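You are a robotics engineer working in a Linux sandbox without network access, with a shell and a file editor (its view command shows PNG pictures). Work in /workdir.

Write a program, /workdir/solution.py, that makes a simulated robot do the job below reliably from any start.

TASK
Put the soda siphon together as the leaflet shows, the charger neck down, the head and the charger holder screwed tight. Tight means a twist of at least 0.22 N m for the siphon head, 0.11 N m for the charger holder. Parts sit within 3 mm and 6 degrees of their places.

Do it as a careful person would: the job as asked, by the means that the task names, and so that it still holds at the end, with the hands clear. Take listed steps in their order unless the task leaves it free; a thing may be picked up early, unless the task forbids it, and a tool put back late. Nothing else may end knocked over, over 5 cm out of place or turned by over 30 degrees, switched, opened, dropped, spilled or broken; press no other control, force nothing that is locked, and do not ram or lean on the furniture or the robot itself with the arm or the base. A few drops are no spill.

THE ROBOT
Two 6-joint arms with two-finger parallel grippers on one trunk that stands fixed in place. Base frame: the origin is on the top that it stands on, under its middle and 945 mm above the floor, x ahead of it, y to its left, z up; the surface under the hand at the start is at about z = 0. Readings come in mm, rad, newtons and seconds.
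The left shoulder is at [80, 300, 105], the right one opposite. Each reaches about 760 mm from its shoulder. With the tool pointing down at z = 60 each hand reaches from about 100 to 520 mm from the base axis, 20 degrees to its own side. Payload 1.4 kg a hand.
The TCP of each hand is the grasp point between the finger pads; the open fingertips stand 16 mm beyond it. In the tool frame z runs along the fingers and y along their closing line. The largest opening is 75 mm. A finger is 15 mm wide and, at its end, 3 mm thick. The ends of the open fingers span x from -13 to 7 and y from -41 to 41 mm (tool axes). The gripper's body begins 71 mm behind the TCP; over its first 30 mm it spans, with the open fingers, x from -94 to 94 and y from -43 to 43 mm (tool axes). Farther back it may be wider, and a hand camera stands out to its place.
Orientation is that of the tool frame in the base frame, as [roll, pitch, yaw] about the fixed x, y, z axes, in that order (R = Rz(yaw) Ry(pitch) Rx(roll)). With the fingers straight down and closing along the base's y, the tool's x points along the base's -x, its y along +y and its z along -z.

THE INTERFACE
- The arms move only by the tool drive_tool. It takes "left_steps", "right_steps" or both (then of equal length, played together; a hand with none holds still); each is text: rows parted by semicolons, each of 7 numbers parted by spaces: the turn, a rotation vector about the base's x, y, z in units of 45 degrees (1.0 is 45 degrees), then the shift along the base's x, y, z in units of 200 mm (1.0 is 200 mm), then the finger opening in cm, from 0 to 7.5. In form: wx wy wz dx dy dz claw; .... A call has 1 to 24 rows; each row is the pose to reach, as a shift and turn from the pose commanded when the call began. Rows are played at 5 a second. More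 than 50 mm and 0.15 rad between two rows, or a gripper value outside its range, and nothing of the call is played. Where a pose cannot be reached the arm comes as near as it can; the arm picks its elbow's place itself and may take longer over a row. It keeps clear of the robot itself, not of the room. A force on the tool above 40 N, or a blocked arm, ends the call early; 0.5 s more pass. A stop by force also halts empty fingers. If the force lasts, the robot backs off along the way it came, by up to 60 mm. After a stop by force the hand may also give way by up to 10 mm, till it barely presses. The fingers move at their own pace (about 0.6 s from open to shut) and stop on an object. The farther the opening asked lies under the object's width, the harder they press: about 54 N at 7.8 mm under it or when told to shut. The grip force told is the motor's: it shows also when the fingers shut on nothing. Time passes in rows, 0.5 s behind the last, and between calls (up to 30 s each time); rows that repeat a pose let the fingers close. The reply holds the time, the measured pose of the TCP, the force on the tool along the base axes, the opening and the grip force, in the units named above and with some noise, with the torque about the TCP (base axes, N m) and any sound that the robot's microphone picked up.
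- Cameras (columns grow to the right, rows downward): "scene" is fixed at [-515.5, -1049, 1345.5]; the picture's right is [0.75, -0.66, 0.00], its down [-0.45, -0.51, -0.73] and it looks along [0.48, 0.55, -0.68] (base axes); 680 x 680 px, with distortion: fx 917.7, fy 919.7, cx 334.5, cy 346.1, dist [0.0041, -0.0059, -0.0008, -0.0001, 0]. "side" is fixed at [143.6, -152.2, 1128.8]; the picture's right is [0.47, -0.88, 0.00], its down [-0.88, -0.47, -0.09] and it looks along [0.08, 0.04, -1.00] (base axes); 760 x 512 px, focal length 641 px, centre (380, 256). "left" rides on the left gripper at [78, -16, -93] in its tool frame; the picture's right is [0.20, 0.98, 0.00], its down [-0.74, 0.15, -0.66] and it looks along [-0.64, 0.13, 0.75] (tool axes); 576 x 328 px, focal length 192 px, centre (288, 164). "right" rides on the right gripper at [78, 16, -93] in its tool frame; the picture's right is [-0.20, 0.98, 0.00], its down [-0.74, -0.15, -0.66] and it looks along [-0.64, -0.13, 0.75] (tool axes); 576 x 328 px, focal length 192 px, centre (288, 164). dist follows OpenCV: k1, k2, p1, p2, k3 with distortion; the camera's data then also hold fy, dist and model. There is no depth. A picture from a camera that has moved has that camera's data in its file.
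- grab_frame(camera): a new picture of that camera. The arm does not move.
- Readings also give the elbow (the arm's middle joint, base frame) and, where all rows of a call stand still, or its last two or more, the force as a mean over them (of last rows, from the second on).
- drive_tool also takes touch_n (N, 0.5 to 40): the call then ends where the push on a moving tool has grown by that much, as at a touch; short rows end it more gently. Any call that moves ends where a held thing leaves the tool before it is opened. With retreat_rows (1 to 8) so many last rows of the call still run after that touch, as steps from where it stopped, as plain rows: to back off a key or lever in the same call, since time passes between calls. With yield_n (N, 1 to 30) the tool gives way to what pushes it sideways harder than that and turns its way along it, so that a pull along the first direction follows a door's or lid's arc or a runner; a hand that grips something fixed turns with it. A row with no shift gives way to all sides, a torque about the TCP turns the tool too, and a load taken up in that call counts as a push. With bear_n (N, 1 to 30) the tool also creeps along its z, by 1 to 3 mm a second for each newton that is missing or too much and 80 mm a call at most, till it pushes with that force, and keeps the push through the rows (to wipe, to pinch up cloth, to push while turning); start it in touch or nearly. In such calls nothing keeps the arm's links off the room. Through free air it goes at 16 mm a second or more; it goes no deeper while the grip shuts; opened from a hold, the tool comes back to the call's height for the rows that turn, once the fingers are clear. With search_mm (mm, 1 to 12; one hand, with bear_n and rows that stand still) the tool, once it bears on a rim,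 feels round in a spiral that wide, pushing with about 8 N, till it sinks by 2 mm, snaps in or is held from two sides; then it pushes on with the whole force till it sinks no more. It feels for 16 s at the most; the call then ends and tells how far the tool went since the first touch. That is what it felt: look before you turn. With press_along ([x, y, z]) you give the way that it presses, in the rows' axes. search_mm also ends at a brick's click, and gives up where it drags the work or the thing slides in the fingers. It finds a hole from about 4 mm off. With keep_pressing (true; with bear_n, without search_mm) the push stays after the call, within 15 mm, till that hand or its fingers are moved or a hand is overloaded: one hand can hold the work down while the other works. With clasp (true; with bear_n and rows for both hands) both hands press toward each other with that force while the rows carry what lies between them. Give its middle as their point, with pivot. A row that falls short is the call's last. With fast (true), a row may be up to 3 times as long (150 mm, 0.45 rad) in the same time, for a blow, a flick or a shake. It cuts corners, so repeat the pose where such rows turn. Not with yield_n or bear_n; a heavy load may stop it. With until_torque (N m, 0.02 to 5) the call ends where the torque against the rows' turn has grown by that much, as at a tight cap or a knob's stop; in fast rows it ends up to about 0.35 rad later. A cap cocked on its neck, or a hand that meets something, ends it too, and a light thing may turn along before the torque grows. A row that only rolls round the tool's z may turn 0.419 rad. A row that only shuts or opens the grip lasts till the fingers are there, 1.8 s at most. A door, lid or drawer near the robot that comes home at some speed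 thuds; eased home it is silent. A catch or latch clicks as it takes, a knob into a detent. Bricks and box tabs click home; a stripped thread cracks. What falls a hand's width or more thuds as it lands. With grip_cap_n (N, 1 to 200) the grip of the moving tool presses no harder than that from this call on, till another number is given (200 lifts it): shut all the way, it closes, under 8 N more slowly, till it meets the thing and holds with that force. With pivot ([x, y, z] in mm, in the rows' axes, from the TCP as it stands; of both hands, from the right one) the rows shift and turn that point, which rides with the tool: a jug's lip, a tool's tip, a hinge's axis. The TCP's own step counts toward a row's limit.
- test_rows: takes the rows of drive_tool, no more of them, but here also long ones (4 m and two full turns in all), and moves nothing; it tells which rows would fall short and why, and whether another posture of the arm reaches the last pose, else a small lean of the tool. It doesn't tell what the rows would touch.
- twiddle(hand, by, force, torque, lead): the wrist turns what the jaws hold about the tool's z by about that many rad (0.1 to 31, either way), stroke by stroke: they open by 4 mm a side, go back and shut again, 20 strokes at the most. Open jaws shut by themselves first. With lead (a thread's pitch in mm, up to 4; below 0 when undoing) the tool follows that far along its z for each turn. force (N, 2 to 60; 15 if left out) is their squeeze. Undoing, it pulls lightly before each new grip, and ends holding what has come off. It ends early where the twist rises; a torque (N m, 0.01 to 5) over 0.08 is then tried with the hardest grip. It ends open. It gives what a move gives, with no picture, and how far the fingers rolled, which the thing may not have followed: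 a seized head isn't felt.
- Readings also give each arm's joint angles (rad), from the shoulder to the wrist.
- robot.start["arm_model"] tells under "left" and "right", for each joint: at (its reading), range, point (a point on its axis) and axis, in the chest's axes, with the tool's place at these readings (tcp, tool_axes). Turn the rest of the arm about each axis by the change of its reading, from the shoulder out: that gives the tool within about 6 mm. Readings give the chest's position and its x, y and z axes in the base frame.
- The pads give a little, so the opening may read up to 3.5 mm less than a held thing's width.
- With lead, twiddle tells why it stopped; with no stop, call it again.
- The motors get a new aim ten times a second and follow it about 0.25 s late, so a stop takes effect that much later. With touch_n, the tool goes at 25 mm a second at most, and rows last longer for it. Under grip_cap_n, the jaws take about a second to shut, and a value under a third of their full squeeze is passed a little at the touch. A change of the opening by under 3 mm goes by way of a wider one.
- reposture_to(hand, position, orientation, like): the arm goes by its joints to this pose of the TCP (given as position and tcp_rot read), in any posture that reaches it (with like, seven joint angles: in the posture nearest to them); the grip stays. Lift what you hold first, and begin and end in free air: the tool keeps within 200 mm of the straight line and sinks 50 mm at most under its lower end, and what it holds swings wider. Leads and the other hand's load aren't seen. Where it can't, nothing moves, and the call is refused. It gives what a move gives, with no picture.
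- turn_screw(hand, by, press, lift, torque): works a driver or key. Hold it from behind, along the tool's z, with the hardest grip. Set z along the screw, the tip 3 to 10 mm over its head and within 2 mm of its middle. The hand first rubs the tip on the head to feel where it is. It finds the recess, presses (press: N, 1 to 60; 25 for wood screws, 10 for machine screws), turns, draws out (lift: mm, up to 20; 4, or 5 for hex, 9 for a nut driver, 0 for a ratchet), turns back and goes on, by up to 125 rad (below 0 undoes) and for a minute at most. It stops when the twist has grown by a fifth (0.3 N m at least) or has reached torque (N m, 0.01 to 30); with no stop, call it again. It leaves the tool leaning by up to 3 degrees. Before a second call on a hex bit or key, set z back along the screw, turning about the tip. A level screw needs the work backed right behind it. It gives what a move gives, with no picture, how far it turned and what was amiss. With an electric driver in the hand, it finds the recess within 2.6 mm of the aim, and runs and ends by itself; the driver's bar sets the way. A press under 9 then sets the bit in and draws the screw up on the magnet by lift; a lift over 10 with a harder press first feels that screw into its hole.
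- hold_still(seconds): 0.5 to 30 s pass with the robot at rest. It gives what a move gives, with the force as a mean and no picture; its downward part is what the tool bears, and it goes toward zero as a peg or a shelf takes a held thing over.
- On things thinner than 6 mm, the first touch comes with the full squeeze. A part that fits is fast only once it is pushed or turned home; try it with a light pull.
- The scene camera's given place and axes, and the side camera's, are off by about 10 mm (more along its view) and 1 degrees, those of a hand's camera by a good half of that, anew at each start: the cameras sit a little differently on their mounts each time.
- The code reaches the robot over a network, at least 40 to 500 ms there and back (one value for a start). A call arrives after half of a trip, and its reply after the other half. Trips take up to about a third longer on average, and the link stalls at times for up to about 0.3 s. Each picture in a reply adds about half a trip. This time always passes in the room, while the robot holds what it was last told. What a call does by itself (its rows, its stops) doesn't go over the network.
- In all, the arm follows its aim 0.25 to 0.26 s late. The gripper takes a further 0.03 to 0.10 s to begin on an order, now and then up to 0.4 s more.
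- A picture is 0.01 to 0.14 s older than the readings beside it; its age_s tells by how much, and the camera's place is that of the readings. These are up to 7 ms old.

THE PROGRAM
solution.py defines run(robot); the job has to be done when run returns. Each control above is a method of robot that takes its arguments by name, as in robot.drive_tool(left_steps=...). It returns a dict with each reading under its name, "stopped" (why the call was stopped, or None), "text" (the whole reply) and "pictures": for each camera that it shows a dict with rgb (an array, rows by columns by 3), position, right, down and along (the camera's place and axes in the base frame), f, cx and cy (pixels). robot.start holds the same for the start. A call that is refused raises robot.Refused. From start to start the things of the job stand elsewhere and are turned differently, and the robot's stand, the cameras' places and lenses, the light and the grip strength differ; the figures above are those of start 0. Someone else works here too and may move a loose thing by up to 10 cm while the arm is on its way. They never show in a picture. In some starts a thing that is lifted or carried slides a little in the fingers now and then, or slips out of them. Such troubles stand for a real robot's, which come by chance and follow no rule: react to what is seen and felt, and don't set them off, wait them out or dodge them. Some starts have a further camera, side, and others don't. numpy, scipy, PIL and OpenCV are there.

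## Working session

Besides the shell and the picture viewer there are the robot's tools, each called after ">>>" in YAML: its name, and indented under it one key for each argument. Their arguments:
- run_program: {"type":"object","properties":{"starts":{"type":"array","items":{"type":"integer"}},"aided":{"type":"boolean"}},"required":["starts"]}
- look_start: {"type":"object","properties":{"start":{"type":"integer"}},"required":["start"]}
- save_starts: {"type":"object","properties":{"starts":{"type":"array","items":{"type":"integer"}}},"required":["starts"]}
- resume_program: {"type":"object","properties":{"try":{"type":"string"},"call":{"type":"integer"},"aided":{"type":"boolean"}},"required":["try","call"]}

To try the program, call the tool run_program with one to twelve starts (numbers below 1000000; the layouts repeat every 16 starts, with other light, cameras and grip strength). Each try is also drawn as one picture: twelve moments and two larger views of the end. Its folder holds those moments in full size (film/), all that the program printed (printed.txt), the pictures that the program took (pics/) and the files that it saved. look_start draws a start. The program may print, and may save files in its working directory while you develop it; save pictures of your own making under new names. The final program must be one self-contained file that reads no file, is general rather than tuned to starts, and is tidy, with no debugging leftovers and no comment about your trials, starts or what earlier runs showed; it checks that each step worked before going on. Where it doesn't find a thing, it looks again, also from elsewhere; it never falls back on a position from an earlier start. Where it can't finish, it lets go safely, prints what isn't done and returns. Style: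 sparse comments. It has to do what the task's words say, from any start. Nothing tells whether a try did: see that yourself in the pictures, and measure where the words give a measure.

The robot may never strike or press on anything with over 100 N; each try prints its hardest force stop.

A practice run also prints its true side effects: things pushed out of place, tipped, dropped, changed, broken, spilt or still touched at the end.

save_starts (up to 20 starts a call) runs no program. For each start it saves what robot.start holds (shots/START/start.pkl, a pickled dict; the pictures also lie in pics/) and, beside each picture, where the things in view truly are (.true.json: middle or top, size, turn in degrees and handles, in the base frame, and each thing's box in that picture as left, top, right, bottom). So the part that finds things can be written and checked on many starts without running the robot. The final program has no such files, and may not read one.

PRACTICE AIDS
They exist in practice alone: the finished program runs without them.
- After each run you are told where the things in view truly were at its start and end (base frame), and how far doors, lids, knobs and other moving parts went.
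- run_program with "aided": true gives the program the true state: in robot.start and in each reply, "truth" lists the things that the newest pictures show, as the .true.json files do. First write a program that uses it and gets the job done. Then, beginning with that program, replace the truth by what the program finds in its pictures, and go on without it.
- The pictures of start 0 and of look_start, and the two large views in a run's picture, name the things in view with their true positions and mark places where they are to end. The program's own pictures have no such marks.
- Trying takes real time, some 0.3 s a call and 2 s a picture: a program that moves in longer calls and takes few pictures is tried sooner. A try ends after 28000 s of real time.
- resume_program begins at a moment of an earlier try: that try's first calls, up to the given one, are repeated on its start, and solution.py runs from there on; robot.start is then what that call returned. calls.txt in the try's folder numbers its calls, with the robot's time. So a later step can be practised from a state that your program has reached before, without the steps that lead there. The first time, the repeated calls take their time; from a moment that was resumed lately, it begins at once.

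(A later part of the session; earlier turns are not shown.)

```bash
cd /workdir && ls -la . src runs && wc -l src/*.py wrap.py x*.py && cat mk.sh lg.sh
```

```text
.:
total 684
drwxr-xr-x  9 agent agent   4096 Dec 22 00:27 .
drwxr-xr-x 22 root  root    4096 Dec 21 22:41 ..
drwx------  3 agent agent   4096 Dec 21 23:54 .config
-rw-r--r--  1 agent agent 452679 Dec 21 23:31 ba.pkl
-rw-r--r--  1 agent agent    835 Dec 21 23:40 dev.py
-rw-r--r--  1 agent agent    853 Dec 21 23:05 e1.py
-rw-r--r--  1 agent agent   1611 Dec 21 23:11 e2.py
-rw-r--r--  1 agent agent   1098 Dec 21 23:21 e3.py
-rw-r--r--  1 agent agent   1569 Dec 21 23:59 fake.py
-rw-r--r--  1 agent agent   3213 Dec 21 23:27 fing.pkl
-rw-r--r--  1 agent agent   1616 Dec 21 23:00 kin.py
-rwxr-xr-x  1 agent agent    265 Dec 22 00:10 lg.sh
-rw-r--r--  1 agent agent   1926 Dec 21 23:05 lib0.py
-rwxr-xr-x  1 agent agent     71 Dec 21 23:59 mk.sh
-rw-r--r--  1 agent agent    540 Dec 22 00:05 ovs.py
drwxr-xr-x  2 agent agent   4096 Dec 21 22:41 pics
drwxr-xr-x 17 agent agent   4096 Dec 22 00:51 runs
-rw-r--r--  1 agent agent   1146 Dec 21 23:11 sheet.py
drwxr-xr-x 18 agent agent   4096 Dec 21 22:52 shots
-rw-r--r--  1 agent agent    641 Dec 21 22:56 show.py
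-rw-r--r--  1 agent agent  49482 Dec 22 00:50 solution.py
drwxr-xr-x  2 agent agent   4096 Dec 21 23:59 src
drwxr-xr-x  3 agent agent   4096 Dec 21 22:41 start0
-rw-r--r--  1 agent agent    893 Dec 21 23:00 t1.py
-rw-r--r--  1 agent agent   1791 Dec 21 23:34 t10.py
-rw-r--r--  1 agent agent   1012 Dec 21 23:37 t11.py
-rw-r--r--  1 agent agent   1063 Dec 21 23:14 t2.py
-rw-r--r--  1 agent agent   2382 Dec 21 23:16 t3.py
-rw-r--r--  1 agent agent   1749 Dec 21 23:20 t4.py
-rw-r--r--  1 agent agent    393 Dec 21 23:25 t5.py
-rw-r--r--  1 agent agent   1679 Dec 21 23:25 t6.py
-rw-r--r--  1 agent agent   4130 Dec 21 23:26 t7.py
-rw-r--r--  1 agent agent   4817 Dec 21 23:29 t8.py
-rw-r--r--  1 agent agent   1665 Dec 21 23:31 t9.py
-rw-r--r--  1 agent agent   1567 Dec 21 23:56 u1.py
-rw-r--r--  1 agent agent    957 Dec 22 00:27 u2.py
-rw-r--r--  1 agent agent    820 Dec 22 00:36 u3.py
drwxr-xr-x  3 agent agent   4096 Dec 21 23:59 v
-rw-r--r--  1 agent agent   5782 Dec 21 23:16 vis0.py
-rw-r--r--  1 agent agent   5275 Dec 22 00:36 wrap.py
-rw-r--r--  1 agent agent   4159 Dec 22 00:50 x0.py
-rw-r--r--  1 agent agent   3437 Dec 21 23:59 x1.py
-rw-r--r--  1 agent agent   1157 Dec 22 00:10 x2.py
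-rw-r--r--  1 agent agent    253 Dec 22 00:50 x3.py

runs:
total 68
drwxr-xr-x 17 agent agent 4096 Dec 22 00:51 .
drwxr-xr-x  9 agent agent 4096 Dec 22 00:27 ..
drwxr-xr-x  3 agent agent 4096 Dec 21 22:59 002_start9
drwxr-xr-x  4 agent agent 4096 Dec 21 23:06 003_start9
drwxr-xr-x  4 agent agent 4096 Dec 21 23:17 004_start9
drwxr-xr-x  4 agent agent 4096 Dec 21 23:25 005_start15
drwxr-xr-x  4 agent agent 4096 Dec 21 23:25 005_start25
drwxr-xr-x  4 agent agent 4096 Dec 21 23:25 005_start4
drwxr-xr-x  4 agent agent 4096 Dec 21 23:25 005_start9
drwxr-xr-x  5 agent agent 4096 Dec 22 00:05 006_start9
drwxr-xr-x  5 agent agent 4096 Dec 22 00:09 007_start25
drwxr-xr-x  5 agent agent 4096 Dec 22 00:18 008_start25
drwxr-xr-x  5 agent agent 4096 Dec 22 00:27 009_start25
drwxr-xr-x  5 agent agent 4096 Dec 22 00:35 010_start25
drwxr-xr-x  5 agent agent 4096 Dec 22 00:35 010_start4
drwxr-xr-x  5 agent agent 4096 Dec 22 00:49 011_start25
drwxr-xr-x  5 agent agent 4096 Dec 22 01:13 012_start25

src:
total 56
drwxr-xr-x 2 agent agent  4096 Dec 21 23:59 .
drwxr-xr-x 9 agent agent  4096 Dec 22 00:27 ..
-rw-r--r-- 1 agent agent  6655 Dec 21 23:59 a_geom.py
-rw-r--r-- 1 agent agent 15267 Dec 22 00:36 b_vision.py
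-rw-r--r-- 1 agent agent  9328 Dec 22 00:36 c_world.py
-rw-r--r-- 1 agent agent  8545 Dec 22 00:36 d_motion.py
  186 src/a_geom.py
  307 src/b_vision.py
  219 src/c_world.py
  161 src/d_motion.py
   71 wrap.py
   55 x0.py
   47 x1.py
   19 x2.py
    6 x3.py
 1071 total
#!/bin/bash
cd /workdir; cat src/[a-z]_*.py wrap.py "$@" > solution.py
#!/bin/bash
# lg.sh RUN from to [grep]
awk -v a=$2 -v b=$3 '{n=substr($1,2)+0; if ($1 !~ /^\[/ || (n>=a && n<=b)) print}' /workdir/runs/$1*/dev.txt | grep -E "${4:-.}" | sed -E 's/ +/ /g; s/\[ /[/g; s/ \]/]/g; s/\.0([],])/\1/g; s/ [0-9]+s\]/]/' | cut -c1-${W:-190}
```

```bash
cd /workdir && cat src/a_geom.py src/b_vision.py
```

```text
"""Assemble a soda siphon with two arms: sleeve, riser tube, head, charger, holder.

Lengths are in mm, angles in rad. A round part's pose is the middle of its lower end and its axis.
"""
from dataclasses import dataclass
from functools import cache, cached_property

import cv2
import numpy as np
from numpy.lib.stride_tricks import sliding_window_view
from scipy.spatial.transform import Rotation

UP = np.array([0.0, 0.0, 1.0])
DEG = np.pi / 180


class Trouble(Exception):
    """A step did not work out."""


def norm(v):
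    return np.linalg.norm(v, axis=-1)


def unit(v):
    v = np.asarray(v, float)
    return v / (norm(v)[..., None] + 1e-12)


def dot(a, b):
    return (a * b).sum(-1)


def across(v, axis):
    return v - dot(v, axis)[..., None] * axis


def skew(v):
    return np.cross(np.eye(3), v)


def turn(rotvec):
    return Rotation.from_rotvec(rotvec).as_matrix()


def rotvec(R):
    return Rotation.from_matrix(R).as_rotvec()


def swing(a, b):
    """The shortest turn that takes direction a to b, as a rotation vector."""
    c = np.cross(a, b)
    return unit(c) * np.arctan2(norm(c), a @ b)


def level(azimuth):
    return np.stack([np.cos(azimuth), np.sin(azimuth), 0 * azimuth], -1)


def bearing(v):
    return np.arctan2(v[..., 1], v[..., 0])


def slanted(ahead, tilt, axis=UP):
    """Tool axes that point down `axis`, raised by `tilt` toward `ahead`, the jaws across both."""
    c, s = (np.asarray(f(tilt))[..., None] for f in (np.cos, np.sin))
    x, z = -ahead * c - axis * s, ahead * s - axis * c
    return np.stack([x, np.cross(z, x), z], -1)


def grid(*axes):
    return np.stack(np.meshgrid(*axes, indexing='ij'), -1).reshape(-1, len(axes))


def span(limit, step):
    n = int(limit / step + 0.5)
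    return np.arange(-n, n + 1) * float(step)


# ---------------------------------------------------------------- the arm's build

ARM_BASE = np.array([60.0, 300.0, 0.0])
SHOULDER_OUT, SHOULDER_UP, UPPER_ARM, FOREARM, FOREARM_RISE = 20.0, 105.1, 264.0, 245.0, 60.0
WRIST, HAND, CRANK = 74.0, 166.3, 44.0
JOINT_LOW = np.array([-2.583, -1.536, 0.035, -1.536, 0.035, -2.059])
JOINT_HIGH = np.array([3.019, 2.059, 3.054, 1.536, 3.107, 2.059])
FULL_OPEN = 75.0


def links(q, side):
    """Joint centres, tool place and tool axes for joint angles q (..., 6); the right arm mirrors the left."""
    out = level(-q[..., 0])
    normal = np.cross(UP, out)

    def pitched(a):
        return out * np.sin(a)[..., None] + UP * np.cos(a)[..., None]

    fore, wrist = q[..., 1] + q[..., 2], q[..., 1] + q[..., 2] + q[..., 3]
    shoulder = ARM_BASE + SHOULDER_OUT * out + SHOULDER_UP * UP
    elbow = shoulder + UPPER_ARM * pitched(q[..., 1])
    crook = elbow + FOREARM_RISE * pitched(fore - np.pi / 2)
    pitch = crook + FOREARM * pitched(fore)
    u, v = pitched(wrist), pitched(wrist - np.pi / 2)
    yaw = pitch + WRIST * u
    s5, c5, s6, c6 = (f(q[..., i])[..., None] for i in (4, 5) for f in (np.sin, np.cos))
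    z, y = u * s5 - normal * c5, normal * s5 + u * c5
    x, y = -v * c6 - y * s6, y * c6 - v * s6
    mirror = np.array([1, side, 1])
    joints = np.stack([shoulder, elbow, crook + 45 * pitched(fore), pitch, yaw + 60 * v, yaw], -2) * mirror
    return joints, (yaw + HAND * z + CRANK * x) * mirror, np.stack([x, y * side, z], -1) * mirror[:, None]


def forward(q, side):
    return links(q, side)[1:]


def inverse(p, R, side):
    """Joint angles for tool poses, and how far they stay inside the arm's range (below 0: out of reach)."""
    mirror = np.array([1, side, 1])
    x, z = R[..., 0] * mirror, R[..., 2] * mirror
    yaw = p * mirror - HAND * z - CRANK * x - ARM_BASE
    x, z = np.broadcast_to(x, yaw.shape), np.broadcast_to(z, yaw.shape)
    q1 = -bearing(yaw)
    out = level(-q1)
    normal = np.cross(UP, out)
    q5 = np.arccos(np.clip(-dot(z, normal), -1, 1))
    wrist = np.arctan2(dot(z, out), z[..., 2]) % (2 * np.pi)
    r = dot(yaw, out) - SHOULDER_OUT - WRIST * np.sin(wrist)
    h = yaw[..., 2] - SHOULDER_UP - WRIST * np.cos(wrist)
    reach, fore = np.hypot(r, h), np.hypot(FOREARM, FOREARM_RISE)
    bend = np.arccos(np.clip((reach ** 2 - UPPER_ARM ** 2 - fore ** 2) / (2 * UPPER_ARM * fore), -1, 1))
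    q2 = np.arctan2(r, h) - np.arctan2(fore * np.sin(bend), UPPER_ARM + fore * np.cos(bend))
    q3 = bend + np.arctan2(FOREARM_RISE, FOREARM)
    v = -out * np.cos(wrist)[..., None] + UP * np.sin(wrist)[..., None]
    q6 = np.arctan2(-dot(x, np.cross(v, z)), -dot(x, v))
    q = np.stack([q1, q2, q3, wrist - q2 - q3, q5, q6], -1)
    room = np.minimum(q - JOINT_LOW, JOINT_HIGH - q).min(-1)
    return q, np.minimum(room, np.minimum(bend - 0.3, np.sin(q5) - 0.25))


def jacobian(q, side):
    """Shift and turn of the tool for each joint (6 by 6)."""
    p, R = forward(q + np.vstack([np.zeros(6), 1e-5 * np.eye(6)]), side)
    return np.hstack([p[1:] - p[0], rotvec(R[1:] @ R[0].T)]).T / 1e-5


def beads(a, b, n):
    return np.linspace(np.array(a, float), np.array(b, float), n)


def hand_balls(opening, side):
    """Balls (x, y, z, radius) that cover gripper, camera and, last, the fingers, in tool axes."""
    body = [(x, y, -85, 19) for x in (-76, -44, -10) for y in (-46, -16, 16, 46)]
    body += [(-44, 0, z, 36) for z in (-112, -140)]
    body += list(beads((5, -8 * side, -125, 9), (64, -15 * side, -106, 9), 5)) + [(84, -17 * side, -100, 19)]
    finger = [(-35, 14, -57, 17), (-5, 15, -55, 17), (-24, 6, -30, 11), (-2, 8, -30, 12),
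              (-10, 3, -10, 8), (2, 4, -10, 8), (-4, 2, 4, 6), (3, 2, 11, 5)]
    return np.array(body + [(x, s * (y + opening / 2), z, r) for x, y, z, r in finger for s in (1, -1)])


UPPER_BALLS, LINK_BALLS, FINGER_BALLS = 6, 14, 16


def arm_balls(q, side, opening, load=None):
    """Middles (..., n, 3) and radii of balls that cover the arm and what it carries."""
    joints, p, R = links(q, side)
    t = np.linspace(0, 1, UPPER_BALLS)[:, None]
    upper = joints[..., :1, :] * (1 - t) + joints[..., 1:2, :] * t
    fore = joints[..., 2:3, :] * (1 - t) + joints[..., 3:4, :] * t
    hand = hand_balls(opening, side)
    if load is not None:
        hand = np.vstack([hand, load])
    middles = p[..., None, :] + hand[:, :3] @ np.swapaxes(R, -1, -2)
    radii = np.r_[50, 44, 42, 42, 50, 56, 52, 42, 38, 38, 40, 48, 42, 44, hand[:, 3]]
    return np.concatenate([upper, fore, joints[..., 4:, :], middles], -2), radii


def corner_gap(r, h):
    return np.hypot(np.maximum(r, 0), np.maximum(h, 0)) + np.minimum(np.maximum(r, h), 0)


def ball_gap(X, balls):
    squared = dot(X, X)[..., None] - 2 * X @ balls[:, :3].T + dot(balls[:, :3], balls[:, :3])
    return (np.sqrt(np.abs(squared)) - balls[:, 3]).min(-1)


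# ---------------------------------------------------------------- round parts in pictures

class Shape:
    """A solid of revolution: (radius, height) from the bottom up, the heights of its creases, its top holes."""

    def __init__(self, profile, creases=(), holes=()):
        self.profile = np.array(profile, float)
        self.creases, self.holes = tuple(creases), tuple(holes)
        self.radius, self.height = self.profile.max(0)

    def radius_at(self, z):
        heights = np.maximum.accumulate(self.profile[:, 1]) + 1e-6 * np.arange(len(self.profile))
        return np.interp(z, heights, self.profile[:, 0], left=-99, right=-99)

    def gap(self, r, z):
        """About the distance of points (radius, height) from the surface; below 0 inside."""
        a, b = self.profile[:-1], self.profile[1:]
        r, z = r[..., None], z[..., None]
        h = np.maximum(a[:, 1] - z, z - b[:, 1])
        return corner_gap(r - np.maximum(a[:, 0], b[:, 0]), h).min(-1)

    def topped(self, part, z):
        """This shape with another one set into or onto it, its lower end at height z."""
        upper = part.profile + [0, z]
        if part.profile[0, 0] > self.radius_at(z + 1):
            joint = [self.profile[self.profile[:, 1] < z], [(self.radius_at(z - 0.01), z)], upper]
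        else:
            joint = [self.profile, [(part.radius_at(self.height - z - 1), self.height)],
                     upper[upper[:, 1] > self.height - 0.01]]
        profile = np.vstack(joint)
        profile = profile[np.r_[True, norm(np.diff(profile, axis=0)) > 0.05]]
        return Shape(profile, self.creases + tuple(c + z for c in part.creases), part.holes)

    def outline(self, out, up, step):
        """Visible edge points and their tangents for an eye `out` along x from the axis and `up` above the bottom."""
        P = np.vstack([[0, self.profile[0, 1]], self.profile, [0, self.height]])
        d = np.diff(P, axis=0)
        length = norm(d)
        nr, nz = d[:, 1] / length, -d[:, 0] / length
        cos = (P[:-1, 0] - nz * (up - P[:-1, 1]) / np.maximum(nr, 1e-9)) / out
        points, tangents = [np.zeros((0, 3))], [np.zeros((0, 3))]
        for k in np.flatnonzero((nr > 1e-3) & (np.abs(cos) < 1)):
            n = max(1, round(length[k] / step))
            rz = P[k] + ((np.arange(n) + 0.5) / n)[:, None] * d[k]
            for sign in (1, -1):
                lift = np.array([[cos[k], sign * np.sqrt(1 - cos[k] ** 2), 0], UP])
                points.append(rz @ lift)
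                tangents.append(np.tile(d[k] @ lift / length[k], (n, 1)))
        rings = [(*P[k], k) for k in range(1, len(P) - 1)]
        if up > self.height + 0.15 * out:
            rings += [(r, self.height, 0) for r in self.holes]
        for r, z, k in rings:
            n = max(8, int(2 * np.pi * r / step))
            a = (np.arange(n) + 0.5) * 2 * np.pi / n
            if k:
                below, above = (nr[j] * (out * np.cos(a) - r) + nz[j] * (up - z) > 0 for j in (k - 1, k))
                convex = d[k - 1, 0] * d[k, 1] > d[k - 1, 1] * d[k, 0]
                crease = any(abs(z - c) < 0.01 for c in self.creases)
                a = a[((below ^ above) & convex) | (below & above & crease)]
            points.append(r * level(a) + z * UP)
            tangents.append(level(a + np.pi / 2))
        X, T = np.vstack(points), np.vstack(tangents)
        ray = X[:, None] + unit([out, 0, up] - X)[:, None] * np.geomspace(1.5, 2.5 * self.radius + 20, 14)[:, None]
        seen = (np.hypot(ray[..., 0], ray[..., 1]) > self.radius_at(ray[..., 2]) - 0.3).all(1)
        return X[seen], T[seen]


BOTTLE = Shape([(42, 0), (42, 5), (40, 9.5), (29.1, 9.7), (29, 138.4), (28.2, 145.3), (26.9, 149.9), (23.7, 156.3),
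                (20.7, 160.4), (17.4, 164.7), (17.3, 178), (16.2, 180)], [9.7], [12.3])
SLEEVE = Shape([(11, 0), (11, 50.7), (15.8, 50.7), (15.8, 59)], [50.7, 59], [4.8])
RISER = Shape([(3.5, 0), (3.5, 160.8), (14.3, 160.8), (14.3, 170)])
HEAD = Shape([(23.3, 0), (23.3, 27), (22.4, 36), (21.5, 41.6), (19.2, 45.5), (16.5, 48.6), (12.5, 48.6), (12.5, 64)],
             [48.6], [9.4])
CHARGER = Shape([(4, 0), (4, 8), (9, 16), (9, 60), (8.1, 62.9), (6.1, 64.5)])
HOLDER = Shape([(16.7, 0), (16.7, 55), (16, 58.4), (14.6, 61.3), (9.8, 63.8), (4, 65)])

FINGER = np.array([(7.7, 0, 15.7), (-6.8, 0, 11.9), (-48.1, 0, -45), (7.4, 1.95, 17.35), (7.7, 7.3, -12.95),
                   (7.8, 22, -48), (8, 29, -60), (8, 0, -72), (8, 29, -72), (-60, 0, -70)])
FINGER_EDGES = [(0, 1, 3), (1, 2, 14), (3, 4, 7), (4, 5, 10)]
HOUSING = grid((-80, 12), (-60, 60), (-66, -110))


def finger_corners(opening):
    return [(FINGER + [0, opening / 2, 0]) * [1, s, 1] for s in (1, -1)]


DIRECTIONS, SLIDE = 12, 12


@cache
def slides(reach):
    return grid(span(reach, 1), span(reach, 1))


def in_sight(eye, X, balls, solids):
    """Which lines from `eye` to X miss all balls and solids."""
    ray, length = unit(X - eye), norm(X - eye)[:, None]
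    to = balls[:, :3] - eye[..., None, :]
    t = dot(ray[:, None], to)
    clear = ~((dot(to, to) - t ** 2 < balls[:, 3] ** 2) & (t > 0) & (t < length)).any(1)
    for solid in solids:
        middle, size = solid.bounds()
        t = dot(middle - eye, ray)[:, None]
        near = np.flatnonzero(norm(eye + t * ray - middle) < size)
        t = np.clip(t + np.linspace(-size, size, 40), 0, length - 3)[near]
        clear[near] &= solid.gap(X[near, None] + (t - length[near])[..., None] * ray[near, None]).min(1) > 0.7
    return clear


class View:
    """One picture with its camera: `eye` is its place, the rows of R are right, down and along."""

    def __init__(self, picture):
        self.eye = np.array(picture['position'], float)
        self.R = turn(rotvec(np.array([picture[k] for k in ('right', 'down', 'along')], float)))
        self.focal = np.array([picture['f'], picture.get('fy', picture['f'])])
        self.centre = np.array([picture['cx'], picture['cy']]) - 0.5
        self.rgb = cv2.GaussianBlur(np.asarray(picture['rgb'], np.float32) + 12, (0, 0), 0.7)
        self.free = np.ones(self.rgb.shape[:2], np.float32)
        self.balls, self.solids = np.zeros((0, 4)), []

    def pixels(self, X):
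        local = (X - self.eye) @ self.R.T
        return local[..., :2] / np.maximum(local[..., 2:], 1) * self.focal + self.centre

    def normals(self, X, T):
        d = unit(self.pixels(X + 0.01 * T) - self.pixels(X))
        return np.stack([-d[..., 1], d[..., 0]], -1)

    def cover(self, X):
        hull = cv2.convexHull(np.round(self.pixels(X)).astype(np.int32))
        cv2.fillConvexPoly(self.free, hull, 0)
        cv2.polylines(self.free, [hull], True, 0, 4)

    @staticmethod
    def read(image, uv):
        flat = uv.reshape(len(uv), -1, 2).astype(np.float32)
        parts = [cv2.remap(image, flat[i:i + 30000], None, cv2.INTER_LINEAR) for i in range(0, len(flat), 30000)]
        return np.concatenate(parts).reshape(uv.shape[:-1] + image.shape[2:])

    def open_at(self, uv):
        inside = ((uv > 2) & (uv < np.array(self.free.shape[::-1]) - 3)).all(-1)
        return inside & (self.read(self.free, uv) > 0.99)

    def unblocked(self, X):
        return in_sight(self.eye, X, self.balls, self.solids)

    @cached_property
    def edge_maps(self):
        """For each edge direction: near 1 on a clear edge, about 0 in clutter. The last map is `free`."""
        soft = np.log(cv2.GaussianBlur(self.rgb, (0, 0), 0.8))
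        gx, gy = (cv2.Sobel(soft, -1, i, 1 - i) / 8 for i in (1, 0))
        xx, xy, yy, maps = dot(gx, gx), dot(gx, gy), dot(gy, gy), []
        for c, s, _ in level(np.arange(DIRECTIONS) * np.pi / DIRECTIONS).tolist():
            a = np.abs(xx * c * c + 2 * xy * c * s + yy * s * s)
            a, b = np.sqrt(a), np.sqrt(np.abs(xx + yy - a))
            maps.append((a - b) / (a + b + 0.03) * self.free)
        return np.pad(maps + [self.free], ((0, 0), (2 * SLIDE,) * 2, (2 * SLIDE,) * 2))

    def sweep(self, uv, n, reach):
        """How well edge points fit the picture when slid by up to `reach` whole pixels: slides and scores."""
        windows = sliding_window_view(self.edge_maps, (2 * reach + 1,) * 2, (1, 2))
        direction = np.round(bearing(n) / np.pi * DIRECTIONS).astype(int) % DIRECTIONS
        u, v = np.clip(np.round(uv).astype(int) + 2 * SLIDE - reach, 0, np.array(windows.shape[2:0:-1]) - 1).T
        score = windows[direction, v, u].sum(0) / (windows[-1, v, u].sum(0) + 0.1 * len(uv) + 5)
        return slides(reach), score.T.ravel()

    def nearest_edges(self, uv, n, reach):
        """Offset along n to the likeliest edge within `reach` pixels, and its weight."""
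        offsets = span(reach + 1, 0.5)
        line = uv[:, None] + offsets[:, None] * n[:, None]
        strip = sum(self.read(self.rgb, line + k * n[:, None, ::-1] * [1, -1]) for k in (-1, 0, 1)) / 3
        g = norm((strip[:, 2:] - strip[:, :-2]) / (strip.mean(1, keepdims=True) + 1))
        before, mid, after, offsets = g[:, :-2], g[:, 1:-1], g[:, 2:], offsets[2:-2]
        merit = ((mid >= before) & (mid > after)) * mid / (mid + 0.06) * np.exp(-(offsets / reach) ** 2)
        i = merit.argmax(1)
        a, b, c, merit = (v[np.arange(len(i)), i] for v in (before, mid, after, merit))
        fine = 0.25 * np.clip((a - c) / np.minimum(a - 2 * b + c, -1e-9), -1, 1)
        return offsets[i] + fine, (merit > 0) * b ** 2 / (b ** 2 + 0.04 ** 2)

    def edge_points(self, shape, p, axis, heights=(-1, 999), spacing=2.5):
        up = (self.eye - p) @ axis
        out = self.eye - p - up * axis
        R = np.array([unit(out), np.cross(axis, unit(out)), axis])
        middle = p + axis * np.clip(heights, 0, shape.height).mean()
        X, T = shape.outline(max(norm(out), 1), up, spacing * norm(middle - self.eye) / self.focal[0])
        keep = (X[:, 2] > heights[0]) & (X[:, 2] < heights[1])
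        return X[keep] @ R + p, T[keep] @ R

    def visible(self, X, T):
        keep = ((X - self.eye) @ self.R[2] > 20) & self.unblocked(X)
        if len(X):
            keep &= self.open_at(self.pixels(X))
        return X[keep], T[keep]


@dataclass
class Sight:
    """A rigid model matched to a picture: turned by R about `pivot`, then shifted."""
    pivot: np.ndarray
    shift: np.ndarray
    R: np.ndarray
    info: np.ndarray
    quality: float
    count: int
    prior: np.ndarray = None
    p: np.ndarray = None
    axis: np.ndarray = None

    def moved(self, X):
        return (X - self.pivot) @ self.R.T + self.pivot + self.shift

    def at(self, z):
        return self.p + z * self.axis


def refine(view, model, sight, prior, reaches=(4, 3, 2, 2, 1.5, 1.5)):
    """Pull a model onto the picture's edges. `model(sight)` gives its edge points and tangents."""
    sight.prior = prior
    for reach in reaches:
        X, T = view.visible(*model(sight))
        if len(X) < 10:
            sight.quality = 0
            break
        n, local = view.normals(X, T), (X - view.eye) @ view.R.T
        offset, weight = view.nearest_edges(view.pixels(X), n, reach)
        g = n * view.focal / local[:, 2:]
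        g = np.c_[g, -dot(g, local[:, :2]) / local[:, 2]] @ view.R
        A = np.c_[g, np.cross(X - sight.pivot - sight.shift, g)]
        state, step = np.r_[sight.shift, rotvec(sight.R)], np.zeros(6)
        for _ in range(5):
            miss = offset - A @ step
            w = weight / (1 + (miss / (0.25 * reach + 0.1)) ** 2) ** 2 * min(3, 300 / len(X))
            sight.info = A.T @ (A * w[:, None])
            step = np.linalg.solve(sight.info + prior, A.T @ (w * offset) - prior @ state)
        sight.shift, sight.R = sight.shift + step[:3], turn(step[3:]) @ sight.R
        sight.quality, sight.count = float(np.mean(weight * np.exp(-(miss / 0.7) ** 2))), len(X)
    return sight


def match(view, model, pivot, doubt, lean_doubt, tries=3):
    """Search round a model's expected pose, which is uncertain by `doubt` mm and `lean_doubt` rad."""
    def fresh(shift=np.zeros(3), R=np.eye(3)):
        return Sight(pivot, shift, R, np.zeros((6, 6)), 0.0, 0)

    X, T = model(fresh())
    keep = view.unblocked(X)
    X, T = X[keep], T[keep]
    ray, depth = unit(pivot - view.eye), (pivot - view.eye) @ view.R[2]
    if len(X) < 10 or depth < 30:
        return fresh()
    X, T = X[::len(X) // 100 + 1], T[::len(X) // 100 + 1]
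    n, pixel = view.normals(X, T), depth / view.focal[0]
    size = np.clip(np.ptp(view.pixels(X), axis=0).max() / 2, 5, 90)
    reach = int(min(SLIDE, 2.5 * doubt / pixel + 1))
    tiles = span(2.4 * doubt, (2 * reach + 1) * pixel)
    places = grid(tiles, tiles, span(2 * doubt, max(2.0 / size * depth, doubt / 2))) @ [view.R[0], view.R[1], ray]
    found = []
    for roll in span(2 * lean_doubt, max(3.0 / size, lean_doubt)):
        R = turn(roll * ray)
        for place in places[(norm(places) < 2.6 * doubt) & (places @ view.R[2] > -0.6 * depth)]:
            slide, score = view.sweep(view.pixels((X - pivot) @ R.T + pivot + place), n, reach)
            best = np.argsort(-score)[:12]
            shifts = place + slide[best] @ view.R[:2] * (depth + place @ view.R[2]) / view.focal[0]
            score = score[best] - 0.01 * (dot(shifts, shifts) / doubt ** 2 + (roll / lean_doubt) ** 2)
            found += zip(score, shifts, [R] * 12)
    prior = np.diag([doubt ** -2.0] * 3 + [lean_doubt ** -2.0] * 3)
    starts, sights = [], []
    for _, shift, R in sorted(found, key=lambda f: -f[0])[:500]:
        if len(starts) < tries and all(norm(across(shift - s, ray)) > 2.5 * pixel or norm(shift - s) > 3 / size * depth
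                                       for s in starts):
            starts.append(shift)
            sights.append(refine(view, model, fresh(shift, R), prior))
    return max(sights, key=lambda s: s.quality * s.count / (s.count + 15) - 0.005 * dot(s.shift, s.shift) / doubt ** 2)


def find_round(view, shape, p, axis, doubt, lean_doubt, heights=(-1, 999)):
    def model(sight):
        return view.edge_points(shape, sight.moved(p), sight.R @ axis, heights)

    X, _ = view.visible(*view.edge_points(shape, p, axis, heights))
    pivot = p + axis * (np.mean((X - p) @ axis) if len(X) else shape.height / 2)
    sight = match(view, model, pivot, doubt, lean_doubt)
    sight.p, sight.axis = sight.moved(p), sight.R @ axis
    return sight


def finger_outline(opening):
    X, T = [], []
    for corners in finger_corners(opening):
        for a, b, n in FINGER_EDGES:
            X.append(corners[a] + np.linspace(0.12, 0.88, n)[:, None] * (corners[b] - corners[a]))
            T.append(np.tile(unit(corners[b] - corners[a]), (n, 1)))
    return np.vstack(X), np.vstack(T)


def find_fingers(view):
    """Match the open fingers in a view whose camera is given in tool axes."""
    X, T = finger_outline(FULL_OPEN)
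    n, shifts = view.normals(X, T), grid(span(11, 1), span(11, 1), span(22, 2)) @ view.R
    u, v = np.moveaxis(np.round(view.pixels(X + shifts[:, None])).astype(int) + 2 * SLIDE, -1, 0)
    score = view.edge_maps[np.round(bearing(n) / np.pi * DIRECTIONS).astype(int) % DIRECTIONS, v, u].mean(1)
    sight = Sight(view.eye, shifts[score.argmax()], np.eye(3), np.zeros((6, 6)), 0.0, 0)
    prior = np.diag([8.0 ** -2] * 3 + [(0.5 * DEG) ** -2] * 3)
    return refine(view, lambda s: (s.moved(X), T @ s.R.T), sight, prior)
```

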